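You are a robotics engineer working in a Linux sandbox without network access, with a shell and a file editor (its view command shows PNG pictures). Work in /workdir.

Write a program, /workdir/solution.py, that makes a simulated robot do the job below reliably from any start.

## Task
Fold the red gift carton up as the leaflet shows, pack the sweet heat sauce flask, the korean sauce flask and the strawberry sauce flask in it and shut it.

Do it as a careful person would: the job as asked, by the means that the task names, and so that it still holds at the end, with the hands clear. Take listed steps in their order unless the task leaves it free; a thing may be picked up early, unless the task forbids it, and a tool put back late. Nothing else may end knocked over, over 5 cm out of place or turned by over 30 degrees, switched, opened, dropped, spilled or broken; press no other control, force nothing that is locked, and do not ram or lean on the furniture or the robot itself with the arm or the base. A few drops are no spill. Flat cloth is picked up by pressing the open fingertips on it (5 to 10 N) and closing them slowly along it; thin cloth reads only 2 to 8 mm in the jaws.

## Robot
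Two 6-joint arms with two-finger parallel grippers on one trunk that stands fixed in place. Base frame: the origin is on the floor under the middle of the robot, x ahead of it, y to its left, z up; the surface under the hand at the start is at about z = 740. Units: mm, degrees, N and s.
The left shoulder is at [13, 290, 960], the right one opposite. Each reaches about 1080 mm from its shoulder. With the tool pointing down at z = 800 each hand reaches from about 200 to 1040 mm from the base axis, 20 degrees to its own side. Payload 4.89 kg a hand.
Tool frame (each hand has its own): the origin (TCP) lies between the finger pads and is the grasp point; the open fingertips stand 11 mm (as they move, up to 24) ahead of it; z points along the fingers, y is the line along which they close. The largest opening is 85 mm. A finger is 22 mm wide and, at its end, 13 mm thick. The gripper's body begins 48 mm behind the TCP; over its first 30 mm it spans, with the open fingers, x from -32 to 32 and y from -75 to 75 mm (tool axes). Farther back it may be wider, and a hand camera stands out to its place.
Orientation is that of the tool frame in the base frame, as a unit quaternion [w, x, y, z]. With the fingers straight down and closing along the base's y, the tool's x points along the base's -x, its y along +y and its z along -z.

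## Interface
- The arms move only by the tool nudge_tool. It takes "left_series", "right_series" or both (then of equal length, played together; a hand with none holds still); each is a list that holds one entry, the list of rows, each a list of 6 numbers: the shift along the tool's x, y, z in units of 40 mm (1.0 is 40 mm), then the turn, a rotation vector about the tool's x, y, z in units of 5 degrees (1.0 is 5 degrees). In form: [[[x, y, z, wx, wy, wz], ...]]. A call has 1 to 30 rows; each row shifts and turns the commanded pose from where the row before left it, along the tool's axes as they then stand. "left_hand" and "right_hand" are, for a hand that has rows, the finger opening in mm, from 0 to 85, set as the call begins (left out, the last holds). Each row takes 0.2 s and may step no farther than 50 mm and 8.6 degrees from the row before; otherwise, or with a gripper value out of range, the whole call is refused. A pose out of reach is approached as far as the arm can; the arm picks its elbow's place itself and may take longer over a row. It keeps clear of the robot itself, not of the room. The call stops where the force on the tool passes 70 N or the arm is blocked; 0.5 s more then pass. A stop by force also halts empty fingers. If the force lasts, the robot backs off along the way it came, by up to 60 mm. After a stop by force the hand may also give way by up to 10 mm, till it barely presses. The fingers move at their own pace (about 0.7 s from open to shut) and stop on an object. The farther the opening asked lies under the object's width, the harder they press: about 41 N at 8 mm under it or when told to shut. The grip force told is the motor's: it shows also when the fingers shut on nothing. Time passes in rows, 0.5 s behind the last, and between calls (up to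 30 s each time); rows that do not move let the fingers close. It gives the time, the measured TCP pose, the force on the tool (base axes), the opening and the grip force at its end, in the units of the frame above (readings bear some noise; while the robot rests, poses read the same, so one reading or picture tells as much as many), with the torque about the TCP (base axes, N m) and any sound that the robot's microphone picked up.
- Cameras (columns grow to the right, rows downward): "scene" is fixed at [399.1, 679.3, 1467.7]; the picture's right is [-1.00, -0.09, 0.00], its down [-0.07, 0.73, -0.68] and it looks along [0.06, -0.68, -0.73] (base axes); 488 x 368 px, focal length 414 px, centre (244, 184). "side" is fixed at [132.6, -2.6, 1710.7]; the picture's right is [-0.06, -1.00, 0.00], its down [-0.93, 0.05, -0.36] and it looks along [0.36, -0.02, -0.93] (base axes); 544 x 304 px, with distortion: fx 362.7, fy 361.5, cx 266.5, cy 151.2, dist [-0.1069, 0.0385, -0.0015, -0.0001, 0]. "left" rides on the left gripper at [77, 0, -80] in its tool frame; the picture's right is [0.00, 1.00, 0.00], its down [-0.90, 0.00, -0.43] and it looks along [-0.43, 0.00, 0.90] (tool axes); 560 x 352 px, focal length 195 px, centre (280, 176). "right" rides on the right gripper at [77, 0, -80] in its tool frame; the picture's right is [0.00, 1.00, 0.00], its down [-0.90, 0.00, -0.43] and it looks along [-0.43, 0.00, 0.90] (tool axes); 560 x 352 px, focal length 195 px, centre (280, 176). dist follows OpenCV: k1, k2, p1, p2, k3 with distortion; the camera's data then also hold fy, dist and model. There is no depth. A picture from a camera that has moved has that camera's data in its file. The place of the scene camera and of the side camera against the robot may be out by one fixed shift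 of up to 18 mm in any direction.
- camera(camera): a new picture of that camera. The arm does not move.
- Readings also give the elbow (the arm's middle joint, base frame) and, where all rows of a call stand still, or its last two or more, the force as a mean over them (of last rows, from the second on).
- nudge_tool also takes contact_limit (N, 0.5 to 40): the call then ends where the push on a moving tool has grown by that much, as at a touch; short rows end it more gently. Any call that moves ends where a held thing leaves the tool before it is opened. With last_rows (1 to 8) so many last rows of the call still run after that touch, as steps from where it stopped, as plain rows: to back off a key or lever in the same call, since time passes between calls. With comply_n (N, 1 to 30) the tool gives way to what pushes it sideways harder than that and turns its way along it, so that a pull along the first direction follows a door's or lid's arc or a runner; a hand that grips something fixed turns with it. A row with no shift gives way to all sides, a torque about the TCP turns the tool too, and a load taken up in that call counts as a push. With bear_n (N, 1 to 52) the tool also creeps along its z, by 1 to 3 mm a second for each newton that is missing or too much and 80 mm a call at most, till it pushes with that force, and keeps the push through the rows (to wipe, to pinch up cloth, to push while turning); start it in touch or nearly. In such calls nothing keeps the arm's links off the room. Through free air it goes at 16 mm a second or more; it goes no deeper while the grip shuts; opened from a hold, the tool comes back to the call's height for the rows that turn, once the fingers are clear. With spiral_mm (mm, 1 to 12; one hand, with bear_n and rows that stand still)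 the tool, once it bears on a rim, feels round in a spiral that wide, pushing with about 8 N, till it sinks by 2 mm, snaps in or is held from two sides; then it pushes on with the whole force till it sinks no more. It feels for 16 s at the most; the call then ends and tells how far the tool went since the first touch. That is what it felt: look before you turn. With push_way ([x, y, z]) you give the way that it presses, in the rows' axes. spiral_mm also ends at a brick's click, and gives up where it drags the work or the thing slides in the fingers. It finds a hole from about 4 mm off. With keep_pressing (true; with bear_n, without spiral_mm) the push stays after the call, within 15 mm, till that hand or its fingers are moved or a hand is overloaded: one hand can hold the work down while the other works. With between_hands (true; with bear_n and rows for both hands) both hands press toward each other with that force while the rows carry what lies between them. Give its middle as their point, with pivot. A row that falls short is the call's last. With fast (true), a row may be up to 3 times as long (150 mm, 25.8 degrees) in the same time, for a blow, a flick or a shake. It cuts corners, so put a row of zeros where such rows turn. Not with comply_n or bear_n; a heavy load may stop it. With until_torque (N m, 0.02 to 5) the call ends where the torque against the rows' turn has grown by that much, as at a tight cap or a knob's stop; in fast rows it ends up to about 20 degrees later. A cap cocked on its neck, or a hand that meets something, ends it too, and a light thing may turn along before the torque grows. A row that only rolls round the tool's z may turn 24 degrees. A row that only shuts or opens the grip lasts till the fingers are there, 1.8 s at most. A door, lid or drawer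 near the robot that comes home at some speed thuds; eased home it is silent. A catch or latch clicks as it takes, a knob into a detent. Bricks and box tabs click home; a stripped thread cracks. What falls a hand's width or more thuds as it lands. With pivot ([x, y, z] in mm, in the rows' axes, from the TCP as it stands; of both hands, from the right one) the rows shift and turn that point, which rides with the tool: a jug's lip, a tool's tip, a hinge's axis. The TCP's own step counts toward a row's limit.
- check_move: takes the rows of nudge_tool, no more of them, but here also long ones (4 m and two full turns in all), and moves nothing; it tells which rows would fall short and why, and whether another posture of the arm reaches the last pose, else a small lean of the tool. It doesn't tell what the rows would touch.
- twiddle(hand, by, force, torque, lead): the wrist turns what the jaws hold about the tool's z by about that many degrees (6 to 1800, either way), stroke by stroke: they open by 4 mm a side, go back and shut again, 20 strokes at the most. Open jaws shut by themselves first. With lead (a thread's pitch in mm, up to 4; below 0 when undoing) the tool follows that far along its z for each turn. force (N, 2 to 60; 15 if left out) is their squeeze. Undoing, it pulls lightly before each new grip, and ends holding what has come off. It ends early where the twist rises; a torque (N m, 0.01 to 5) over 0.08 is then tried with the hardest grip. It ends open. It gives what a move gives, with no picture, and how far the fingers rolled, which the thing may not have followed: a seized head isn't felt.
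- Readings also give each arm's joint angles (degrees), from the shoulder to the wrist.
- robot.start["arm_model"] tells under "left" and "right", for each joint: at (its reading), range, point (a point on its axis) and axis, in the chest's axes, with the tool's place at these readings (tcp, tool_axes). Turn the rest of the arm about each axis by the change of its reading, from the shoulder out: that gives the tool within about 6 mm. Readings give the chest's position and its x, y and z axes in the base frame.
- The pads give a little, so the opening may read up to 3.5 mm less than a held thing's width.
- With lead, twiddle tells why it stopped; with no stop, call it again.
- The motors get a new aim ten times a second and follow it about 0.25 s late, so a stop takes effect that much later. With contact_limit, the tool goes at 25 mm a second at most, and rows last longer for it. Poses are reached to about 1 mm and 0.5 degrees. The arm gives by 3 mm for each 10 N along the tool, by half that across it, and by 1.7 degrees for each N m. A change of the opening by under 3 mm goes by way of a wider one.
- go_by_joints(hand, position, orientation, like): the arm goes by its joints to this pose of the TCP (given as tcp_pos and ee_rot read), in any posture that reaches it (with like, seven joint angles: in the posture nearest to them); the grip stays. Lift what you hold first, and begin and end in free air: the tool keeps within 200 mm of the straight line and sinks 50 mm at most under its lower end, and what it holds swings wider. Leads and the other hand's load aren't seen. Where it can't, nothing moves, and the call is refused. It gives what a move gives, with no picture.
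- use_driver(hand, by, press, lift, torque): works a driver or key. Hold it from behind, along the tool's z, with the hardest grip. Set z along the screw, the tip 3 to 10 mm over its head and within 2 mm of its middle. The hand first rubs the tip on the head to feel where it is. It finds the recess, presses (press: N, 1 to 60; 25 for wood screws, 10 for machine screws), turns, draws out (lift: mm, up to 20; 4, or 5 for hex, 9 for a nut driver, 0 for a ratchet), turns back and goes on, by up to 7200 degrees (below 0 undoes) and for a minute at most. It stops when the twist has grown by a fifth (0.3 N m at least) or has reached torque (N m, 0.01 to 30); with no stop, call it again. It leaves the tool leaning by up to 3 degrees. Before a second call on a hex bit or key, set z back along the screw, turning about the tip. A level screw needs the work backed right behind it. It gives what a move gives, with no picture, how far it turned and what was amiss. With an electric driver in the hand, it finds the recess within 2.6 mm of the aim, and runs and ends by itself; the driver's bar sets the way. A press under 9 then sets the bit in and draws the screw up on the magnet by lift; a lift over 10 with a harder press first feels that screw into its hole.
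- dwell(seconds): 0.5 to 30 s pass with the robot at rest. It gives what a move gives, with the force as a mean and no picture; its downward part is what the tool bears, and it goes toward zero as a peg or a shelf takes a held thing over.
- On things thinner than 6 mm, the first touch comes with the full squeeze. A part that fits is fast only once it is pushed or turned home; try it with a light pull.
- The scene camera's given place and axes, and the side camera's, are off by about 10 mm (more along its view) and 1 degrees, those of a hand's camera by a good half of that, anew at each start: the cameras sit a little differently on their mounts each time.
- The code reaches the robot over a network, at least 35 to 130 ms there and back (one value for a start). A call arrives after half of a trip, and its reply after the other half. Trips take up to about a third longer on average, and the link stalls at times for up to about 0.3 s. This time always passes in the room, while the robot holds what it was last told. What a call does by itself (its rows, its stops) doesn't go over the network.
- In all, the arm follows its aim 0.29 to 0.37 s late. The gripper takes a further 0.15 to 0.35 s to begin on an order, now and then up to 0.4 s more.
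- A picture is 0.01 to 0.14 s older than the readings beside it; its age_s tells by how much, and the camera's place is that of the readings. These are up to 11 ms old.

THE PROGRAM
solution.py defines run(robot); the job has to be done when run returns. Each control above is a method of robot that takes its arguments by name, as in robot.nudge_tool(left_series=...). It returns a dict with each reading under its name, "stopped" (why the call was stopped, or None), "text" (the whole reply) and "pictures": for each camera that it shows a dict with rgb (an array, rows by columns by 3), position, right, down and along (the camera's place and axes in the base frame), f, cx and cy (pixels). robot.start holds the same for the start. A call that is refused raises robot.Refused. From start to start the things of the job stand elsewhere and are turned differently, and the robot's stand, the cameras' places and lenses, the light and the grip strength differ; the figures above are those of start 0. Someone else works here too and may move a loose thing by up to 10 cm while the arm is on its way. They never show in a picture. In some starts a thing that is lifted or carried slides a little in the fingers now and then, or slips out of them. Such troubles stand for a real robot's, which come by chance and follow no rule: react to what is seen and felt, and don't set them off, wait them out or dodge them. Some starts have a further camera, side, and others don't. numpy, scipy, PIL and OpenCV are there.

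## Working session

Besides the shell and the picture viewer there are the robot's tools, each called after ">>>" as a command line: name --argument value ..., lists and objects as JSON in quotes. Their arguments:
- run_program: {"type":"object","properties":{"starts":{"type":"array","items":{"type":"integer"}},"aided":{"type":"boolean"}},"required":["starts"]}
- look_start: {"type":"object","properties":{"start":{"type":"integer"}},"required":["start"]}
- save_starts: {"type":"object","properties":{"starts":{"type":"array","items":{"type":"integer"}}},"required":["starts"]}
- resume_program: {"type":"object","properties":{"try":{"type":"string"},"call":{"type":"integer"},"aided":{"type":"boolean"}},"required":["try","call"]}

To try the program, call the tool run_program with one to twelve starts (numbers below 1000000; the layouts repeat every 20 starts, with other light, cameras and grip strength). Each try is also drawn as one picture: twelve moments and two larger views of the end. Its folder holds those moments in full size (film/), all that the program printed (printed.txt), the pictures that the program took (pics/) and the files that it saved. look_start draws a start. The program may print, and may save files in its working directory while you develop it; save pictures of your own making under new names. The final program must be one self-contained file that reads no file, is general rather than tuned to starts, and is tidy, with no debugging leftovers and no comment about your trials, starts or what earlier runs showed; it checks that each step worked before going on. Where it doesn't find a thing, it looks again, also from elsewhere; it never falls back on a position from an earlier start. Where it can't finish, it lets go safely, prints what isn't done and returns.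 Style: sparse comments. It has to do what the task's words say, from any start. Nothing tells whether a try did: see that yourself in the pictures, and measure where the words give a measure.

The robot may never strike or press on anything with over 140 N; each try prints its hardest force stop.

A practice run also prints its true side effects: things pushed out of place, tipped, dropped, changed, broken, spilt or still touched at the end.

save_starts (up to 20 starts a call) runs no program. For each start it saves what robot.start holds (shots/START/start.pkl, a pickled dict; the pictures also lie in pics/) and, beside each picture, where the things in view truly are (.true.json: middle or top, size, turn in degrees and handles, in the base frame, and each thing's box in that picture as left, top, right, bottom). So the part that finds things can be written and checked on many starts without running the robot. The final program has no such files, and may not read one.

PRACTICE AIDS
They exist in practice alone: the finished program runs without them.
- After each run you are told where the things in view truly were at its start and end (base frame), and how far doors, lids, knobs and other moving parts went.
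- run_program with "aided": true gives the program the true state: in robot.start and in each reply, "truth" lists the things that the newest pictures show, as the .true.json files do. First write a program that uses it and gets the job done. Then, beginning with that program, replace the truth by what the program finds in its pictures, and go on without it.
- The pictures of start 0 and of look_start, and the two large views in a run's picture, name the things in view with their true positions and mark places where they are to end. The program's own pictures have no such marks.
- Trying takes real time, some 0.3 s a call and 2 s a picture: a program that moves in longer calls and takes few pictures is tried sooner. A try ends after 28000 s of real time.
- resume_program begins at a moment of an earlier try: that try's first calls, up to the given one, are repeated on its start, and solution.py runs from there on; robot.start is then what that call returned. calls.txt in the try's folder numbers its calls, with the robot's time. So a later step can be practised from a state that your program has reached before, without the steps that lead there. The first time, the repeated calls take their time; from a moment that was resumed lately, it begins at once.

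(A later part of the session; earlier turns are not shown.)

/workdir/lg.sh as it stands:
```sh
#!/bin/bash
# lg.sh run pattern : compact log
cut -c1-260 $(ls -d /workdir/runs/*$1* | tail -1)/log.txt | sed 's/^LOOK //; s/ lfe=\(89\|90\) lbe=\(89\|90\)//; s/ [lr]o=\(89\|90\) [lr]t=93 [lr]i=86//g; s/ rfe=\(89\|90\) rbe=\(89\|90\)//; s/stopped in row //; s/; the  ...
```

>>> run_program --starts '[304,309,310,312]' --aided true

```text
start 304: the program ran to its end; ended at 592 s after 341 calls; force stops 0; side effects: none; picture: runs/049_start304/film.png
truly, at the start (base frame, mm): red gift carton middle [505.0, 191.0, 741.0], turned -86.0 degrees; sweet heat sauce flask middle [334.0, -119.0, 752.0], turned -178.0 degrees; red gift carton inside top [509.0, 191.0, 743.0], turned -86.0 degrees; korean sauce flask middle [332.0, -201.0, 752.0], turned 175.0 degrees; strawberry sauce flask middle [330.0, -283.0, 752.0], turned -179.0 degrees; red gift carton left back ear middle [583.0, 300.0, 741.0], turned to 0.0 degrees (shut 90.0, open 0.0); red gift carton left outer wall middle [497.0, 310.0, 741.0], turned to 0.0 degrees (shut 90.0, open 0.0); red gift carton left wall top middle [494.0, 349.0, 741.0], turned to -0.0 degrees (shut 90.0, open 0.0); red gift carton back wall middle [592.0, 197.0, 741.0], turned to -0.0 degrees (shut 90.0, open 0.0); gift carton leaflet middle [692.0, -199.0, 873.0], turned -81.0 degrees; red gift carton left lid wing middle [669.0, 301.0, 741.0], turned to 0.0 degrees (shut 90.0, open 0.0); red gift carton left inner wall middle [491.0, 386.0, 741.0], turned to -0.0 degrees (shut 90.0, open 0.0); red gift carton lid middle [677.0, 203.0, 741.0], turned to -0.0 degrees (shut 90.0, open 0.0); red gift carton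 left front ear middle [413.0, 288.0, 741.0], turned to -0.0 degrees (shut 90.0, open 0.0); red gift carton front wall middle [419.0, 185.0, 741.0], turned to -0.0 degrees (shut 90.0, open 0.0); red gift carton right back ear middle [598.0, 95.0, 741.0], turned to 0.0 degrees (shut 90.0, open 0.0)
truly, at the end (base frame, mm): red gift carton middle [533.0, 236.0, 741.0], turned -89.0 degrees; sweet heat sauce flask middle [531.0, 235.0, 751.0], turned 92.0 degrees; red gift carton inside top [537.0, 236.0, 743.0], turned -89.0 degrees; korean sauce flask middle [527.0, 234.0, 768.0], turned 91.0 degrees; strawberry sauce flask middle [330.0, -283.0, 752.0], turned -179.0 degrees; cream flask tray middle [335.0, -201.0, 747.0], turned 179.0 degrees; red gift carton left lid wing middle [626.0, 336.0, 845.0], turned to 0.0 degrees (shut 90.0, open 0.0); red gift carton left wall top middle [532.0, 316.0, 812.0], turned to 94.1 degrees (shut 90.0, open 0.0); red gift carton left outer wall middle [532.0, 319.0, 777.0], turned to 89.6 degrees (shut 90.0, open 0.0); red gift carton left front ear middle [501.0, 315.0, 777.0], turned to 89.4 degrees (shut 90.0, open 0.0); red gift carton left inner wall middle [532.0, 312.0, 777.0], turned to 85.3 degrees (shut 90.0, open 0.0); red gift carton left back ear middle [564.0, 317.0, 777.0], turned to 89.4 degrees (shut 90.0, open 0.0); red gift carton tuck flap middle [689.0, 239.0, 899.0], turned to 1.9 degrees (shut 90.0, open 0.0); red gift carton lid middle [629.0, 238.0, 845.0], turned to -43.6 degrees (shut 90.0, open 0.0); green napkin middle [714.0, 541.0, 755.0]; red gift carton front wall middle [479.0, 235.0, 777.0], turned to 86.5 degrees (shut 90.0, open 0.0)
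truly, parts that move: red gift carton left back ear turns from 90 (shut) to 0 (open) degrees: 0 at the start, -78.7 to 147.9 on the way, 89.4 at the end; red gift carton left outer wall turns from 90 (shut) to 0 (open) degrees: 0 at the start, -0.2 to 90.4 on the way, 89.6 at the end; red gift carton left wall top turns from 90 (shut) to 0 (open) degrees: -0 at the start, -0 to 94.5 on the way, 94.1 at the end; red gift carton back wall turns from 90 (shut) to 0 (open) degrees: -0 at the start, -0.1 to 166.1 on the way, 84.7 at the end; red gift carton left lid wing turns from 90 (shut) to 0 (open) degrees: 0 at the start, 0 to 0.1 on the way, 0 at the end; red gift carton left inner wall turns from 90 (shut) to 0 (open) degrees: -0 at the start, -0 to 135.8 on the way, 85.3 at the end; red gift carton lid turns from 90 (shut) to 0 (open) degrees: -0 at the start, -87.5 to 5.5 on the way, -43.6 at the end; red gift carton left front ear turns from 90 (shut) to 0 (open) degrees: -0 at the start, -78.7 to 147.2 on the way, 89.4 at the end
Stopped: a hand cannot reach its place. Not done: pack the strawberry flask, fold the wings, fold the tuck flap, shut the lid.

start 309: the program ran to its end; ended at 739 s after 419 calls; force stops 1, the hardest at 70 N; side effects: none; picture: runs/049_start309/film.png
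truly, at the start (base frame, mm): red gift carton middle [538.0, 138.0, 741.0], turned -97.0 degrees; sweet heat sauce flask middle [468.0, -344.0, 752.0], turned -28.0 degrees; red gift carton inside top [542.0, 137.0, 743.0], turned -97.0 degrees; korean sauce flask middle [510.0, -274.0, 752.0], turned -35.0 degrees; strawberry sauce flask middle [553.0, -204.0, 752.0], turned -29.0 degrees; red gift carton left lid wing middle [720.0, 215.0, 741.0], turned to 0.0 degrees (shut 90.0, open 0.0); red gift carton left back ear middle [635.0, 230.0, 741.0], turned to 0.0 degrees (shut 90.0, open 0.0); red gift carton lid middle [709.0, 117.0, 741.0], turned to -0.0 degrees (shut 90.0, open 0.0); red gift carton back wall middle [624.0, 127.0, 741.0], turned to -0.0 degrees (shut 90.0, open 0.0); red gift carton left outer wall middle [552.0, 256.0, 741.0], turned to 0.0 degrees (shut 90.0, open 0.0); red gift carton left wall top middle [557.0, 295.0, 741.0], turned to -0.0 degrees (shut 90.0, open 0.0); red gift carton tuck flap middle [790.0, 108.0, 741.0], turned to -0.0 degrees (shut 90.0, open 0.0); red gift carton left inner wall middle [561.0, 332.0, 741.0], turned to -0.0 degrees (shut 90.0, open 0.0); cream flask tray middle [508.0, -273.0, 747.0], turned -31.0 degrees; red gift carton right lid wing middle [697.0, 20.0, 741.0], turned to 0.0 degrees (shut 90.0, open 0.0); red gift carton left front ear middle [465.0, 250.0, 741.0], turned to -0.0 degrees (shut 90.0, open 0.0)
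truly, at the end (base frame, mm): red gift carton middle [534.0, 236.0, 741.0], turned -87.0 degrees; sweet heat sauce flask middle [530.0, 232.0, 751.0], turned -87.0 degrees; red gift carton inside top [538.0, 237.0, 743.0], turned -87.0 degrees; korean sauce flask middle [529.0, 237.0, 768.0], turned -86.0 degrees; strawberry sauce flask middle [533.0, 232.0, 785.0], turned -85.0 degrees; red gift carton left wall top middle [529.0, 316.0, 812.0], turned to 91.6 degrees (shut 90.0, open 0.0); red gift carton right wall top middle [538.0, 156.0, 812.0], turned to 92.3 degrees (shut 90.0, open 0.0); red gift carton left outer wall middle [529.0, 320.0, 777.0], turned to 89.6 degrees (shut 90.0, open 0.0); red gift carton left front ear middle [498.0, 315.0, 777.0], turned to 89.4 degrees (shut 90.0, open 0.0); red gift carton right outer wall middle [538.0, 153.0, 777.0], turned to 89.6 degrees (shut 90.0, open 0.0); red gift carton right front ear middle [507.0, 155.0, 777.0], turned to 89.4 degrees (shut 90.0, open 0.0); red gift carton left lid wing middle [532.0, 307.0, 784.0], turned to 92.9 degrees (shut 90.0, open 0.0); red gift carton left inner wall middle [529.0, 313.0, 778.0], turned to 87.8 degrees (shut 90.0, open 0.0); red gift carton right inner wall middle [538.0, 160.0, 778.0], turned to 87.2 degrees (shut 90.0, open 0.0); red gift carton right lid wing middle [540.0, 166.0, 784.0], turned to 93.3 degrees (shut 90.0, open 0.0); red gift carton left back ear middle [557.0, 318.0, 775.0], turned to 89.5 degrees (shut 90.0, open 0.0)
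truly, parts that move: red gift carton left lid wing turns from 90 (shut) to 0 (open) degrees: 0 at the start, 0 to 163.6 on the way, 92.9 at the end; red gift carton left back ear turns from 90 (shut) to 0 (open) degrees: 0 at the start, -78.8 to 147.2 on the way, 89.5 at the end; red gift carton lid turns from 90 (shut) to 0 (open) degrees: -0 at the start, -87.5 to 91.6 on the way, 91.5 at the end; red gift carton back wall turns from 90 (shut) to 0 (open) degrees: -0 at the start, -0 to 166.2 on the way, 84.7 at the end; red gift carton left outer wall turns from 90 (shut) to 0 (open) degrees: 0 at the start, -0.2 to 90.4 on the way, 89.6 at the end; red gift carton left wall top turns from 90 (shut) to 0 (open) degrees: -0 at the start, -0 to 93.1 on the way, 91.6 at the end; red gift carton tuck flap turns from 90 (shut) to 0 (open) degrees: -0 at the start, -16.4 to 118 on the way, 88 at the end; red gift carton left inner wall turns from 90 (shut) to 0 (open) degrees: -0 at the start, -0.1 to 135.6 on the way, 87.8 at the end
The carton is folded, packed and shut.

start 310: the program ran to its end; ended at 705 s after 416 calls; force stops 0; side effects: none; picture: runs/049_start310/film.png
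truly, at the start (base frame, mm): red gift carton middle [353.0, 234.0, 741.0], turned -86.0 degrees; sweet heat sauce flask middle [360.0, -201.0, 752.0], turned -129.0 degrees; red gift carton inside top [357.0, 234.0, 743.0], turned -86.0 degrees; korean sauce flask middle [421.0, -256.0, 752.0], turned -136.0 degrees; strawberry sauce flask middle [482.0, -311.0, 752.0], turned -130.0 degrees; red gift carton tuck flap middle [607.0, 251.0, 741.0], turned to -0.0 degrees (shut 90.0, open 0.0); red gift carton lid middle [526.0, 245.0, 741.0], turned to -0.0 degrees (shut 90.0, open 0.0); red gift carton right lid wing middle [531.0, 147.0, 741.0], turned to 0.0 degrees (shut 90.0, open 0.0); red gift carton left lid wing middle [518.0, 343.0, 741.0], turned to 0.0 degrees (shut 90.0, open 0.0); gift carton leaflet middle [712.0, -159.0, 873.0], turned -92.0 degrees; red gift carton back wall middle [440.0, 240.0, 741.0], turned to -0.0 degrees (shut 90.0, open 0.0); cream flask tray middle [423.0, -254.0, 747.0], turned -132.0 degrees; red gift carton right back ear middle [446.0, 137.0, 741.0], turned to 0.0 degrees (shut 90.0, open 0.0); red gift carton left back ear middle [432.0, 342.0, 741.0], turned to 0.0 degrees (shut 90.0, open 0.0); red gift carton right outer wall middle [361.0, 115.0, 741.0], turned to 0.0 degrees (shut 90.0, open 0.0); red gift carton left outer wall middle [346.0, 353.0, 741.0], turned to 0.0 degrees (shut 90.0, open 0.0)
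truly, at the end (base frame, mm): red gift carton middle [529.0, 240.0, 741.0], turned -89.0 degrees; sweet heat sauce flask middle [521.0, 238.0, 751.0], turned -88.0 degrees; red gift carton inside top [533.0, 240.0, 743.0], turned -89.0 degrees; korean sauce flask middle [522.0, 237.0, 768.0], turned -89.0 degrees; strawberry sauce flask middle [528.0, 239.0, 785.0], turned -88.0 degrees; red gift carton left wall top middle [527.0, 320.0, 812.0], turned to 91.2 degrees (shut 90.0, open 0.0); red gift carton right wall top middle [530.0, 160.0, 812.0], turned to 92.0 degrees (shut 90.0, open 0.0); red gift carton left outer wall middle [527.0, 324.0, 777.0], turned to 89.6 degrees (shut 90.0, open 0.0); red gift carton right outer wall middle [530.0, 157.0, 777.0], turned to 89.6 degrees (shut 90.0, open 0.0); red gift carton left front ear middle [496.0, 320.0, 777.0], turned to 89.4 degrees (shut 90.0, open 0.0); red gift carton right front ear middle [499.0, 160.0, 777.0], turned to 89.4 degrees (shut 90.0, open 0.0); red gift carton left lid wing middle [530.0, 311.0, 784.0], turned to 93.2 degrees (shut 90.0, open 0.0); red gift carton left inner wall middle [527.0, 317.0, 778.0], turned to 88.3 degrees (shut 90.0, open 0.0); red gift carton right inner wall middle [530.0, 164.0, 778.0], turned to 87.4 degrees (shut 90.0, open 0.0); red gift carton right lid wing middle [532.0, 170.0, 784.0], turned to 94.5 degrees (shut 90.0, open 0.0); red gift carton left back ear middle [555.0, 321.0, 775.0], turned to 89.5 degrees (shut 90.0, open 0.0)
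truly, parts that move: red gift carton tuck flap turns from 90 (shut) to 0 (open) degrees: -0 at the start, -17.7 to 119.1 on the way, 88 at the end; red gift carton lid turns from 90 (shut) to 0 (open) degrees: -0 at the start, -85.2 to 91.6 on the way, 91.5 at the end; red gift carton right lid wing turns from 90 (shut) to 0 (open) degrees: 0 at the start, 0 to 166.9 on the way, 94.5 at the end; red gift carton left lid wing turns from 90 (shut) to 0 (open) degrees: 0 at the start, 0 to 164.2 on the way, 93.2 at the end; red gift carton back wall turns from 90 (shut) to 0 (open) degrees: -0 at the start, -0.1 to 166 on the way, 87.9 at the end; red gift carton right back ear turns from 90 (shut) to 0 (open) degrees: 0 at the start, -78.7 to 146.6 on the way, 89.5 at the end; red gift carton left back ear turns from 90 (shut) to 0 (open) degrees: 0 at the start, -78.7 to 147.7 on the way, 89.5 at the end; red gift carton right outer wall turns from 90 (shut) to 0 (open) degrees: 0 at the start, -12.1 to 93.1 on the way, 89.6 at the end
The carton is folded, packed and shut.

start 312: the program ran to its end; ended at 555 s after 340 calls; force stops 0; side effects: none; picture: runs/049_start312/film.png
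truly, at the start (base frame, mm): red gift carton middle [439.0, 84.0, 741.0], turned -8.0 degrees; sweet heat sauce flask middle [411.0, -204.0, 752.0], turned -175.0 degrees; red gift carton inside top [440.0, 88.0, 743.0], turned -8.0 degrees; korean sauce flask middle [413.0, -286.0, 752.0], turned 178.0 degrees; strawberry sauce flask middle [416.0, -368.0, 752.0], turned -176.0 degrees; red gift carton right back ear middle [553.0, 154.0, 741.0], turned to 0.0 degrees (shut 90.0, open 0.0); red gift carton right outer wall middle [557.0, 67.0, 741.0], turned to 0.0 degrees (shut 90.0, open 0.0); red gift carton right wall top middle [595.0, 62.0, 741.0], turned to -0.0 degrees (shut 90.0, open 0.0); red gift carton right inner wall middle [633.0, 57.0, 741.0], turned to -0.0 degrees (shut 90.0, open 0.0); red gift carton back wall middle [451.0, 170.0, 741.0], turned to -0.0 degrees (shut 90.0, open 0.0); red gift carton right lid wing middle [560.0, 240.0, 741.0], turned to 0.0 degrees (shut 90.0, open 0.0); red gift carton right front ear middle [529.0, -15.0, 741.0], turned to -0.0 degrees (shut 90.0, open 0.0); red gift carton lid middle [463.0, 255.0, 741.0], turned to -0.0 degrees (shut 90.0, open 0.0); red gift carton front wall middle [427.0, -2.0, 741.0], turned to -0.0 degrees (shut 90.0, open 0.0); gift carton leaflet middle [726.0, -213.0, 873.0], turned -89.0 degrees; cream flask tray middle [416.0, -286.0, 747.0], turned -178.0 degrees
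truly, at the end (base frame, mm): red gift carton middle [526.0, 234.0, 741.0], turned -87.0 degrees; sweet heat sauce flask middle [524.0, 231.0, 751.0], turned -88.0 degrees; red gift carton inside top [530.0, 234.0, 743.0], turned -87.0 degrees; korean sauce flask middle [413.0, -286.0, 752.0], turned 178.0 degrees; strawberry sauce flask middle [416.0, -368.0, 752.0], turned -176.0 degrees; cream flask tray middle [416.0, -286.0, 747.0], turned -178.0 degrees; red gift carton left lid wing middle [621.0, 338.0, 839.0], turned to 0.2 degrees (shut 90.0, open 0.0); red gift carton left wall top middle [522.0, 314.0, 812.0], turned to 93.0 degrees (shut 90.0, open 0.0); red gift carton left outer wall middle [522.0, 318.0, 777.0], turned to 89.6 degrees (shut 90.0, open 0.0); red gift carton left front ear middle [491.0, 312.0, 777.0], turned to 89.4 degrees (shut 90.0, open 0.0); red gift carton left inner wall middle [522.0, 311.0, 778.0], turned to 86.4 degrees (shut 90.0, open 0.0); red gift carton left back ear middle [554.0, 316.0, 778.0], turned to 89.4 degrees (shut 90.0, open 0.0); red gift carton lid middle [627.0, 240.0, 839.0], turned to -51.7 degrees (shut 90.0, open 0.0); gift carton leaflet middle [726.0, -213.0, 873.0], turned -89.0 degrees; red gift carton tuck flap middle [695.0, 244.0, 884.0], turned to 2.4 degrees (shut 90.0, open 0.0); red gift carton front wall middle [473.0, 231.0, 777.0], turned to 87.0 degrees (shut 90.0, open 0.0)
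truly, parts that move: red gift carton right back ear turns from 90 (shut) to 0 (open) degrees: 0 at the start, -78.7 to 149 on the way, 89.4 at the end; red gift carton right outer wall turns from 90 (shut) to 0 (open) degrees: 0 at the start, -4.5 to 93.7 on the way, 89.6 at the end; red gift carton right wall top turns from 90 (shut) to 0 (open) degrees: -0 at the start, -0 to 94.8 on the way, 93.1 at the end; red gift carton right inner wall turns from 90 (shut) to 0 (open) degrees: -0 at the start, -0.1 to 136.1 on the way, 86.3 at the end; red gift carton back wall turns from 90 (shut) to 0 (open) degrees: -0 at the start, -0.1 to 166 on the way, 84.3 at the end; red gift carton right lid wing turns from 90 (shut) to 0 (open) degrees: 0 at the start, 0 to 0.8 on the way, 0.6 at the end; red gift carton right front ear turns from 90 (shut) to 0 (open) degrees: -0 at the start, -78.7 to 147.4 on the way, 89.4 at the end; red gift carton lid turns from 90 (shut) to 0 (open) degrees: -0 at the start, -101.9 to 5.5 on the way, -51.7 at the end
Stopped: a hand cannot reach its place. Not done: pack the korean flask, pack the strawberry flask, fold the wings, fold the tuck flap, shut the lid.
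```

```bash
cd /workdir; for r in 304 312; do ./lg.sh 049_start$r | tail -12 | sed 's/ other/ o/; s/array//g; s/np.float64//g' | cut -c1-230; done; ./lg.sh 049_start309 | grep -B8 -A8 "STOP.*force" | sed 's/ other/ o/' | cut -c1-190; cat kin.py
```

```text
stow:1111 p87 t565 0.89 [528. 235.4 -87.8] moved 7 err [-0.3 1.1] 0.2 | fr=86 ba=84 li=-44
FLASK korean stow:1113 (([519.5, 235.6]), 94) ([520.0, 235.0, 840.0], 92.0, 0)
 stow:1116 go r [0.9 -3. 61.9] F [-0.1 0.3 0. ] g 50.3
 stow:1117 go r [1.7 -3.3 32. ] F [0.5 -1.1 1.1] g 50.3
 stow:1119 go r [-0.6 -2.4 109. ] F [-0.9 0. -0.8] g 57.1
FLASK korean packed:1126 (([528.3, 235.3]), 92) ([527.0, 234.0, 768.0], 91.0, 0)
 seek:1081 travel r [360.5 -141.4 192.2] F [0.2 0.2 -0.5] g 85.2
FLASK strawberry seek:1082 (([333.5, -286.2]), 182) ([330.0, -283.0, 752.0], -179.0, 0)
 TXT right hand out of reach, approached as far as the arm can: row 12 (row 12: joint 6 at its end (1 is at the shoulder); short by 5.0 mm and 5.0 degrees)
FAILED a hand cannot reach its place
 let_go:1276 play l [-257.8 -7.9 312.3] F [-0.4 0.2 -0.1] g 62.5
 let_go:1276 play r [508.7 -212.7 268. ] F [-0.3 0.2 -0.1] g 62.0
stow:1111 p90 t529 0.83 [523.5 234.3 -88.2] moved 0 err [0.8 2.5] -0.2 | fr=86 ba=86 li=-51
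FLASK sweet heat stow:1113 (([520.1, 238.9]), 272) ([519.0, 236.0, 842.0], -88.0, 0)
 stow:1116 go r [3.8 -1.6 61.8] F [-0.1 -0.2 -0.4] g 49.8
 stow:1117 go r [3.7 -2.3 31.9] F [-0.1 0.2 -0.6] g 49.8
 stow:1119 go r [4.7 -2.8 109.9] F [0. 0.1 -1.3] g 57.1
FLASK sweet heat packed:1126 (([525.9, 232.9]), 273) ([524.0, 231.0, 751.0], -88.0, 0)
 seek:1081 travel r [359.3 -136.8 191.5] F [0.2 0.5 0.5] g 85.3
FLASK korean seek:1082 (([415. , -286.7]), 178) ([413.0, -286.0, 752.0], 178.0, 0)
 TXT right hand out of reach, approached as far as the arm can: row 12 (row 12: joint 6 at its end (1 is at the shoulder); short by 3.0 mm and 2.0 degrees)
FAILED a hand cannot reach its place
 let_go:1276 play l [-254.4 -41.1 309.2] F [-0.2 0.6 0.7] g 62.2
 let_go:1276 play r [513.4 -125.9 267.3] F [-0.6 -1.4 0.3] g 62.1
seat:1001 p66 t392 0.92 [553.6 259.2 -84.8] moved 3 err [-0.2 0.6] 0.2 | fr=85 ba=86 li=-48 lfe=74(78) lbe=79 lo=36 li=21(26) rfe=85(89) rbe=89 ro=88 rt=6(13) ri=94
 inner_walls:1056 travel l [-29.6 0. 21.6] F [0.2 -0.3 0.7] g 0.0
 inner_walls:1057 hold_down l [-30.2 0.7 4. ] F [0.5 -0.8 3.3] g 0.0
 inner_walls:1057 hold_down l [-30.2 0.8 2.5] F [-3.7 -7.8 29.9] g 0.0
 inner_walls:1057 hold_down l [-30.1 0.9 2.4] F [-5.6 -8.7 38.1] g 0.0
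 tuck:1008 go r [62.3 -0.5 35.5] F [-0.3 0. 0.2] g 49.0 o [-4.7 -8.4 38.4]
 tuck:1010 go r [69.3 0.9 34.4] F [-1.9 -0.9 0.8] g 36.4 o [-5. -7.9 37.7]
 tuck:1010 go r [72.9 -1. 33.8] F [-4.3 2.4 0.3] g 24.0 o [-4.4 -7.6 37.8]
 STOP 2 (left hand): the force on the tool passed its limit at 70 N (the readings are from after the stop); the commanded
 tuck:1010 go l [-29.5 1.8 2.4] F [-3.4 -7.4 27.2] g 0.0 o [5.1 1.8 0.3]
 tuck:1010 go l [-29.6 2. 2.3] F [-3.8 -9.4 35.9] g 0.0 o [5.6 2.1 0.2]
 tuck:1010 go r [76.7 -0.3 34. ] F [-1.2 3. 0.1] g 17.5 o [-3.7 -8.2 36. ]
 STOP 4 (right hand): the held thing left the tool
 tuck:1011 go l [-29.4 2.9 2.5] F [-3.5 -8. 29.9] g 0.0
 tuck:1011 go l [-29.4 3. 2.4] F [-5.3 -8.8 38. ] g 0.0 o [2.9 1.9 -0.2]
 STOP 3 (right hand): the held thing left the tool
 tuck:1011 go l [-29.3 4.5 2.7] F [-3.2 -7.1 27.1] g 0.0 o [2.9 1.2 0. ]
import numpy as np
def ik(s,p,M):
    """joint angles and capsules of arm s for a TCP pose"""
    m=np.array([1,s,1.]); B=np.array([60,-420,959.8])
    p=p*m; z=M[:,2]*m; x=M[:,0]*m; y=M[:,1]*m
    W=p-242*z-B; h=np.hypot(*W[:2])
    q1=np.arctan2(W[1],W[0])-np.arcsin(min(1,132/h))
    r=np.array([np.cos(q1),np.sin(q1),0]); t=np.array([-r[1],r[0],0]); e=np.array([0,0,1.])
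    d=-np.cross(t,z); q6=np.degrees(np.arccos(z@t)); d/=np.linalg.norm(d)
    w2=W-100*d; w1=w2-127*t; a,b=w1@r,w1[2]; D=np.hypot(a,b)
    c=(D*D-425**2-392**2)/(2*425*392); q4=np.arccos(np.clip(c,-1,1))
    q2=np.arctan2(a,b)-np.arctan2(392*np.sin(q4),425+392*np.cos(q4))
    el=425*(np.sin(q2)*r+np.cos(q2)*e)
    q5=np.degrees(q2+q4-np.arctan2(-d[2],d@r)); q7=np.degrees(np.arctan2(np.cross(-d,x)@z,-d@x))
    T=p-B
    C=dict(base=(-200*e,20*e,62),sh=(38*t,158*t,60),upper=(138*t,138*t+el,50),elbow=(el+27*t,el+147*t,55),fore=(el+6*t,w1,38),
      w1=(w1-20*t,w1+120*t,40),w2=(w2-10*d,w2+110*d,40),w3=(W-20*z,W+90*z,40),body=(T-140*z,T-85*z,40),
      knuck=(T-55*z-38*y,T-55*z+38*y,22),cam=(T-96*z+78*x,T-96*z+78*x,24),box=(T-98*z-35*x,T-98*z-35*x,22))
    C={k:((u+B)*m,(v+B)*m,rr) for k,(u,v,rr) in C.items()}
    return dict(q=np.r_[np.degrees([q1,q2,q4]),q5,q6,q7],D=D,h=h,C=C)
def seg(a,b,c,d):
    u,v,w=b-a,d-c,a-c; A,Bb,Cc,D,E=u@u+1e-9,u@v,v@v+1e-9,u@w,v@w
    s=np.clip((Bb*E-Cc*D)/(A*Cc-Bb*Bb+1e-9),0,1); t=np.clip((Bb*s+E)/Cc,0,1); s=np.clip((Bb*t-D)/A,0,1)
    return np.linalg.norm(w+s*u-t*v)
FAR=('fore','w1','w2','w3','body','knuck','cam','box')
def apart(A,B):
    return min((seg(*A['C'][i][:2],*B['C'][j][:2])-A['C'][i][2]-B['C'][j][2]+25*('sh' in(i,j)),i+'-'+j) for i in FAR+('elbow','upper','sh') for j in FAR+('elbow','upper','sh'))
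def own(A):
    return min((seg(*A['C'][i][:2],*A['C'][j][:2])-A['C'][i][2]-A['C'][j][2],i+'-'+j) for i in FAR[1:] for j in('base','sh','upper'))
def wrist(A):
    return min((seg(*A['C'][i][:2],*A['C']['fore'][:2])-A['C'][i][2]-38,i+'-fore') for i in FAR[3:])
def low(A):
    return min((min(A['C'][i][0][2],A['C'][i][1][2])-A['C'][i][2]-740,i) for i in FAR)
def deep(A):
    return max((max(A['C'][i][0][0],A['C'][i][1][0])+A['C'][i][2],i) for i in FAR+('elbow',))
```

```bash
cd /workdir; ls; cat b.sh; wc -l core.py eyes.py flask.py table.py hands.py job.py lid.py dev.py; ls runs | tail -20
```

```text
b.sh
core.py
dev.py
dry.py
e1.py
e10.py
e11.py
e12.py
e2.py
e3.py
e4.py
e5.py
e6.py
e7.py
e8.py
e9.py
eyes.py
feas.py
final.py
flask.py
flask_v1.py
fo.py
ft.py
fv.py
hands.py
ht.py
job.py
job_old.py
kin.py
last.sh
lay.py
lg.sh
lib.py
lib0.py
lid.py
log.txt
logs.sh
m.py
mock.py
mont.py
old
ortho.py
pics
runs
shots
show.py
sn.py
solution.py
start0
t1.py
t2.py
t3.py
t4.py
t5.py
t6.py
t7.py
table.py
tr.py
tt.py
tt2.py
v
vp.py
vt.py
vt2.py
cat core.py eyes.py flask.py table.py hands.py job.py lid.py > final.py
if [ "$1" = final ]; then cp final.py solution.py; else cat final.py dev.py > solution.py; [ "$1" = short ] && echo SHORT=1 >> solution.py; fi
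wc -l solution.py
  154 core.py
  233 eyes.py
   42 flask.py
   72 table.py
  202 hands.py
  367 job.py
  222 lid.py
   78 dev.py
 1370 total
045_start12
045_start14
045_start19
045_start4
046_start200
046_start207
046_start213
046_start217
047_start201
047_start205
047_start211
047_start216
048_start302
048_start303
048_start306
048_start308
049_start304
049_start309
049_start310
049_start312
```

```bash
cd /workdir; cat core.py; cat lid.py
```

```text
import re
from collections import namedtuple
from contextlib import suppress
from functools import partial

import cv2
import numpy as np
from scipy.spatial.transform import Rotation as Rot

TABLE = 740.0
HAND = {-1: 'left', 1: 'right'}
L, R = -1, 1


def vec(*v):
    return np.array(v, float)


EX, EY, EZ = np.eye(3)
GIVE = vec(0.15, 0.15, 0.3)  # mm for each newton, along the tool's axes


def unit(v):
    v = np.asarray(v, float)
    return v / np.linalg.norm(v)


def turn(axis, deg):
    return Rot.from_rotvec(unit(axis) * np.radians(deg)).as_matrix()


def cos(deg):
    return np.cos(np.radians(deg))


def sin(deg):
    return np.sin(np.radians(deg))


def tan(deg):
    return np.tan(np.radians(deg))


def tool(xdir, lean=(0, 0, 0)):
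    """Tool axes, fingers down; lean is how far the body stands off the tips per unit of height."""
    z = -unit(EZ + np.asarray(lean, float))
    x = unit(xdir - z * (z @ xdir))
    return np.c_[x, np.cross(z, x), z]


def reach(gap):
    """How far the fingertips stand ahead of the TCP."""
    return np.sqrt(57.5 ** 2 - (gap / 2 - 5.7) ** 2) - 33.1


def steps(a, b, size):
    return np.linspace(a, b, 1 + max(1, int(np.ceil(abs(b - a) / size))))[1:]


def sweep(pose, size, *stations):
    """The poses from station to station, each station being pose's arguments."""
    pairs = zip(np.array(stations, float), np.array(stations[1:], float))
    return [pose(*(a + (b - a) * t)) for a, b in pairs for t in steps(0, 1, size / abs(b - a).max())]


class Failed(Exception):
    pass


class Arms:
    def __init__(self, robot):
        self.robot = robot
        self.now = dict(robot.start)
        self.gap = {s: 85.0 for s in HAND}
        self.pressing = {}
        self.clicks = 0

    def read(self, s, name):
        return np.array(self.now[HAND[s] + '_' + name], float)

    def pose(self, s):
        w, x, y, z = self.read(s, 'ee_rot')
        return self.read(s, 'tcp_pos'), Rot.from_quat([x, y, z, w]).as_matrix()

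    def force(self, s):
        return self.read(s, 'mean force' if HAND[s] + '_mean force' in self.now else 'force')

    def take(self, reply):
        self.now = {k: v for k, v in self.now.items() if 'mean force' not in k}
        self.now.update(reply)
        self.clicks += 'click' in reply['text']
        return reply

    def aim(self, s):
        """The pose that the arm is told to hold: the measured one, less what it gives under load."""
        p, M = self.pose(s)
        return p - M @ (M.T @ self.force(s) * GIVE), M

    @staticmethod
    def split(p0, M0, way, step, astep):
        out = []
        for p1, M1 in way:
            w = Rot.from_matrix(M0.T @ M1).as_rotvec()
            n = int(max(1, np.ceil(np.linalg.norm(p1 - p0) / step), np.ceil(np.degrees(np.linalg.norm(w)) / astep)))
            out += [(p0 + (p1 - p0) * i / n, M0 @ Rot.from_rotvec(w * i / n).as_matrix()) for i in range(1, n + 1)]
            p0, M0 = p1, M1
        return out

    @staticmethod
    def rows(p0, M0, poses):
        out = []
        for p, M in poses:
            w = np.degrees(Rot.from_matrix(M0.T @ M).as_rotvec())
            out.append([float(v) for v in np.r_[M0.T @ (p - p0) / 40, w / 5]])
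            p0, M0 = p, M
        return out

    def play(self, ways, gaps=None, step=42, astep=7.5, wait=0, still=0, loaded=False, **options):
        """Takes each hand of ways through its TCP poses, with rows at rest before (wait) and after (still)."""
        loaded = loaded or 'bear_n' in options
        at = {s: self.pose(s) if loaded else self.aim(s) for s in ways}
        poses = {s: [at[s]] * wait + self.split(*at[s], ways[s] or [at[s]], step, astep) for s in ways}
        n = max(map(len, poses.values())) + still
        poses = {s: (poses[s] + poses[s][-1:] * n)[:n] for s in ways}
        self.gap.update(gaps or {})
        done = calls = 0
        while done < n:
            self.keep_hold(ways)
            size = int(np.ceil((n - done) / np.ceil((n - done) / 24)))
            args = dict(options)
            for s in ways:
                origin = at[s] if loaded else self.aim(s)
                part = poses[s][done:done + size]
                args[HAND[s] + '_series'] = [self.rows(*origin, self.split(*origin, part[:1], 49, 8.5) + part[1:])]
                at[s] = part[-1]
                if not calls and s in (gaps or {}):
                    args[HAND[s] + '_hand'] = float(gaps[s])
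            series = [v[0] for k, v in args.items() if k.endswith('_series')]
            for rows in series:
                rows += [[0.0] * 6] * (max(map(len, series)) - len(rows))
            reply = self.take(self.robot.nudge_tool(**args))
            calls += 1
            if 'out of reach' in reply['text']:
                raise Failed('a hand cannot reach its place')
            stop = reply['stopped'] or ''
            if calls < 12 and ('left the tool' in stop or any('(%s hand)' % HAND[s] in stop for s in HAND if s not in ways)):
                row = re.search(r'row (\d+)', stop)
                done += min(size - 1, max(0, int(row.group(1)) - 2)) if row else 0
                at = {s: self.pose(s) for s in ways}
            elif stop:
                break
            else:
                done += size
        return reply


class Job(Walls):
    """Packs the box and shuts it."""

    def seek(self, name):
        """Looks for a flask from one place after another, over the tray and on the way to the box."""
        x = max(400, self.table.front + 180)
        for dx, y, roll in ((0, -130, 0), (80, -200, 25), (40, 40, 0), (110, -60, -50), (20, 150, -30), (0, -220, 50)):
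            M = self.C.T @ turn(EZ, roll) @ tool(-EX)
            self.travel({R: (self.local(vec(x + dx, y, TABLE + 190)), M, 85)}, 170)
            found = find_flask(self.picture(R), name, vec(x + dx, y), 260)
            if found and found[0][0] < self.table.back - 240:
                yield found

    def pick(self, name, place, yaw):
        def above(height):
            axis = self.C.T @ vec(cos(yaw), sin(yaw), 0)
            return vec(*self.local(place)[:2], height), tool(axis * np.sign(axis[0]))

        for height, gap in ((70, 70), (105, 70), (70, 66), (120, 60), (70, 58)):
            self.travel({R: (*above(height), gap)}, 130)
            found = find_flask(self.picture(R), name, place, 110)
            if found:
                moved = np.linalg.norm(found[0] - place) > 15
                place, yaw = found
                if not moved:
                    low = 16.5 - 5 * (self.table.room(self.table.things, [(0, 0)], place) > 5)
                    self.go(R, [above(55), above(32)], step=20)
                    self.go(R, [above(low)], step=5, contact_limit=6)
                    if self.tip(R)[2] < low + 3 and 44 < self.grip(R, 0) < 54:
                        return True
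                    self.go(R, [above(70)], gap, wait=3, step=20)
            elif height > 70:
                break
        return False

    def stow(self, name, level):
        M, place = tool(EX), vec(0, -3, 0)
        self.play({R: self.route(R, place + EZ * 100, M, 50, 120)}, still=3, step=40)
        self.look()
        if self.opening(R) > 40:
            found = find_flask(self.views[1], name, self.pose(R)[0], 25, self.tip(R)[2] + 10)
            if found:
                place[0] = (self.tip(R) - self.local(found[0]))[0]
            self.go(R, [(place + EZ * 100, M), (place + EZ * 62, M)], step=20)
            self.go(R, [(place + EZ * max(32, 9 + 17 * level), M)], step=5, contact_limit=3)
        held = self.opening(R) > 40
        self.go(R, [(self.tip(R) + EZ * 2, M), (place + EZ * 110, M)], 57, wait=3, step=30)
        return held

    def packed(self, name, level):
        for tip in (None, vec(-25, -20, 130)):
            if tip is not None:
                self.go(R, [(tip, tool(EX))], 85)
            found = find_flask(self.picture(R), name, self.O, 40, 20 + 17 * level)
            if found:
                return True
        return False

    def pack(self, level):
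        name = FLASKS[level]
        for _ in range(5):
            if not any(self.pick(name, *found) for found in self.seek(name)):
                break
            held = self.stow(name, level)
            if self.packed(name, level) or held:
                return
        raise Failed('the %s flask cannot be picked up' % name)

    @staticmethod
    def edgewise(wall, lid, d, flap=None):
        """Fingertips astride the lid, d from its hinge, or astride the tuck flap, d from the flap's hinge."""
        z = -wall_way(lid + (flap or 0))
        p = vec(0, 51.5, 1.5) + 71 * wall_way(wall) - z * d + (0 if flap is None else 99.7 * wall_way(lid))
        y = np.cross(EX, z)
        return p, turn(y, 0 if flap is None else 25) @ np.c_[-EX, y, z]

    def raise_lid(self):
        """Forks the tuck flap's left edge, swings the lid upright and takes it between the fingers."""
        def at(deg, off, depth=25):
            z = vec(sin(50), 0, -cos(50))
            y = unit(np.cross(wall_way(deg), z))
            return self.edgewise(self.angle('back'), deg, 135)[0] - EX * 66.5 + z * depth - y * off, np.c_[np.cross(y, z), y, z]

        self.approach({L: (*at(self.slope(), 10, -30), 70), R: (vec(81, -22, 92), tool(-EY, -EY * 0.3), 0)}, 150)
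        self.hold_down(R, 20, 75)
        self.go(L, [at(self.slope(), 10)], step=20)
        self.go(L, [at(t, 33) for t in steps(self.slope(), 86, 7)], step=25)
        self.go(L, [at(90, 0)], 10, step=11, still=1)
        self.go(L, [self.edgewise(self.angle('back'), 90, d) for d in (118, 97)], step=20)
        self.go(L, [self.edgewise(self.angle('back'), 90, 94)], 0, still=2)
        if not self.on_card(L):
            raise Failed('the lid cannot be gripped')
        self.travel({R: (vec(190, 40, 150), tool(EX, EX), 0)}, 100)
        self.go(L, [self.edgewise(88, t, 94) for t in np.r_[steps(90, 122, 7), steps(122, 90, 7)]])
        self.expect({'back': 87, 'lid': 4, 'flap': -1}, 3)

    def slope(self):
        return self.angle('back') + self.angle('lid')

    def take_lid(self, s):
        p, M = self.edgewise(88, 90, 125)
        self.approach({s: (p + s * EX * 125, M, 76)}, 175)
        self.go(s, [(p, M)], step=30)
        self.go(s, [(p, M), self.edgewise(88, 90, 97)], 10, wait=3, step=15)
        self.go(s, [self.edgewise(88, 90, 94)], 0, still=2)
        if not self.on_card(s):
            raise Failed('the lid cannot be gripped')

    def wing(self, s):
        def at(deg):
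            M = tool(s * EX, vec(s, np.interp(deg, (70, 150), (0, -0.85)), 0))
            u, n = s * EX * cos(deg) - EY * sin(deg), s * EX * sin(deg) + EY * cos(deg)
            return self.behind(vec(72 * s, 55, 128), u, n, 62, 42, M), M

        name = HAND[s] + ' wing'
        for _ in range(3):
            p, M = at(-16)
            self.travel({s: (p + s * EX * 50, M, 0)}, 160)
            self.go(s, [(p, M)] + sweep(at, 8, [-16], [170]), step=25, still=15)
            p, M = at(80)
            self.go(s, sweep(at, 8, [170], [80]) + [(p + s * EX * 70, M)], step=30)
            self.travel({s: (vec(s * 125, -30, 195), tool(-EY, -EY * 0.4), 0)}, 140)
            self.expect({name: 88})
            if self.confirm(name, 76, 115, 60, 30, 0):
                return
        raise Failed('the %s does not stay folded' % name)

    def wings(self):
        self.raise_lid()
        self.wing(R)
        p, M = self.edgewise(88, 90, 112)
        self.go(L, [(p, M), (p - EX * 250, M)], 40, wait=3)
        self.take_lid(R)
        self.wing(L)

    def hold_rim(self, s):
        """Holds the box down by a side wall without pushing that wall inward."""
        self.approach({s: (vec(s * 88, -15, 92), tool(s * EX, s * EX * tan(21)), 0)}, 100)
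        self.hold_down(s, 28, 68)
        for _ in range(3):
            push = self.felt(s)[0]
            if s * push > 3:
                self.shift(s, EX * push * 0.25, still=2, loaded=True)

    def flap(self):
        self.hold_rim(L)
        self.go(R, [self.edgewise(88, 90, 120), self.edgewise(88, 90, 24, 0)], 16, wait=2, step=16)
        self.grip(R, 0, 2)
        self.go(R, [self.edgewise(88, np.interp(t, (0, 50), (90, 62)), 24, t) for t in steps(0, 116, 7)])
        self.go(R, [self.edgewise(88, np.interp(t, (62, 116), (98, 62)), 24, t) for t in steps(116, 62, 7)])
        self.go(R, [self.edgewise(88, 98, 95, 62)], 30, wait=2, step=25)
        self.expect({'lid': 6, 'flap': 58})
        if not self.confirm('flap', 40, 100, 25, 0):
            raise Failed('the tuck flap does not stay folded')

    def shut(self):
        """One finger bears on the lid and the other on the tuck flap, which it steers in behind the front wall."""
        gap = 56

        def on_lid(lid, r):
            return vec(-10, 53, 72.5) + (99.7 - r) * wall_way(lid) + 1.5 * wall_way(lid - 90)

        def astride(lid, flap, r):
            a = on_lid(lid, np.sqrt((gap - 2) ** 2 - (r * sin(flap)) ** 2) - r * cos(flap))
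            b = on_lid(lid, 0) - 1.5 * wall_way(lid - 90) + r * wall_way(lid + flap) + 1.5 * wall_way(lid + flap - 90)
            y = unit(a - b)
            return (a + b) / 2, np.c_[-EX, y, np.cross(y, EX)]

        stations = (86, 80, 50), (97, 76, 50), (110, 100, 48), (122, 122, 45), (140, 121, 43), (152, 118, 42)
        p, M = astride(*stations[0])
        flat = tool(-EX, EY * tan(10))
        way = [(p - M[:, 2] * 45, M), (p, M)] + sweep(astride, 5, *stations)
        way += [(on_lid(t, 45) - flat[:, 1] * gap / 2, flat) for t in (153, 156, 160, 164, 168, 172)]
        self.go(R, [(vec(190, -40, 205), tool(-EY))], 0)
        for _ in range(3):
            self.hold_rim(R)
            self.approach({L: (*way[0], gap)}, 205)
            self.go(L, way[1:], step=8, astep=4, contact_limit=16)
            reached = np.argmin([np.linalg.norm(tip - self.tip(L)) for tip, _ in way])
            if reached > len(way) - 3:
                self.go(L, [], still=8, bear_n=15, push_way=-EZ)
                self.go(L, [(self.tip(L) + EZ * 30, flat)], step=3, loaded=True)
                return self.inspect()
            self.go(L, way[max(0, reached - 1)::-1], step=15)
        raise Failed('the lid is blocked')

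    def inspect(self):
        self.travel({s: (vec(s * 170, 0, 85), tool(s * EX, s * EX), 0) for s in HAND}, 130)
        self.expect({'back': 87, 'lid': 92, 'flap': 88, 'left wing': 89, 'right wing': 89}, 3, 1)
        share = self.look({'lid': 75, 'flap': 80}, {'lid': 55, 'flap': 70})
        self.travel({s: self.park(s) for s in HAND}, 150)
        if share < 0.73 or self.slope() < 170:
            raise Failed('the lid does not stay shut')

    def let_go(self):
        self.pressing.clear()
        for s in HAND:
            with suppress(Failed, self.robot.Refused):
                if self.gap[s] == 0 and self.opening(s) > 40:
                    self.shift(s, EZ * (10 - self.tip(s)[2]), step=5, contact_limit=3)
                p, M = self.pose(s)
                if p[2] < TABLE + 260:
                    away = p - M[:, 2] * 45
                    self.play({s: [(away, M), (away + EZ * 90, M)]}, {s: 62}, wait=4, step=15)


def run(robot):
    job = Job(robot)
    stages = [('find the carton', job.survey), ('raise the back wall', job.back_wall), ('raise the front wall', job.front_wall),
              ('fold the ears in', job.ears), ('raise the outer walls', job.outer_walls), ('lock the inner walls', job.inner_walls),
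              *(('pack the %s flask' % name, partial(job.pack, k)) for k, name in enumerate(FLASKS)),
              ('fold the wings', job.wings), ('fold the tuck flap', job.flap), ('shut the lid', job.shut)]
    for k, (_, stage) in enumerate(stages):
        try:
            stage()
        except (Failed, robot.Refused) as trouble:
            job.let_go()
            print('Stopped: %s. Not done: %s.' % (trouble, ', '.join(what for what, _ in stages[k:])))
            return
    print('The carton is folded, packed and shut.')
```

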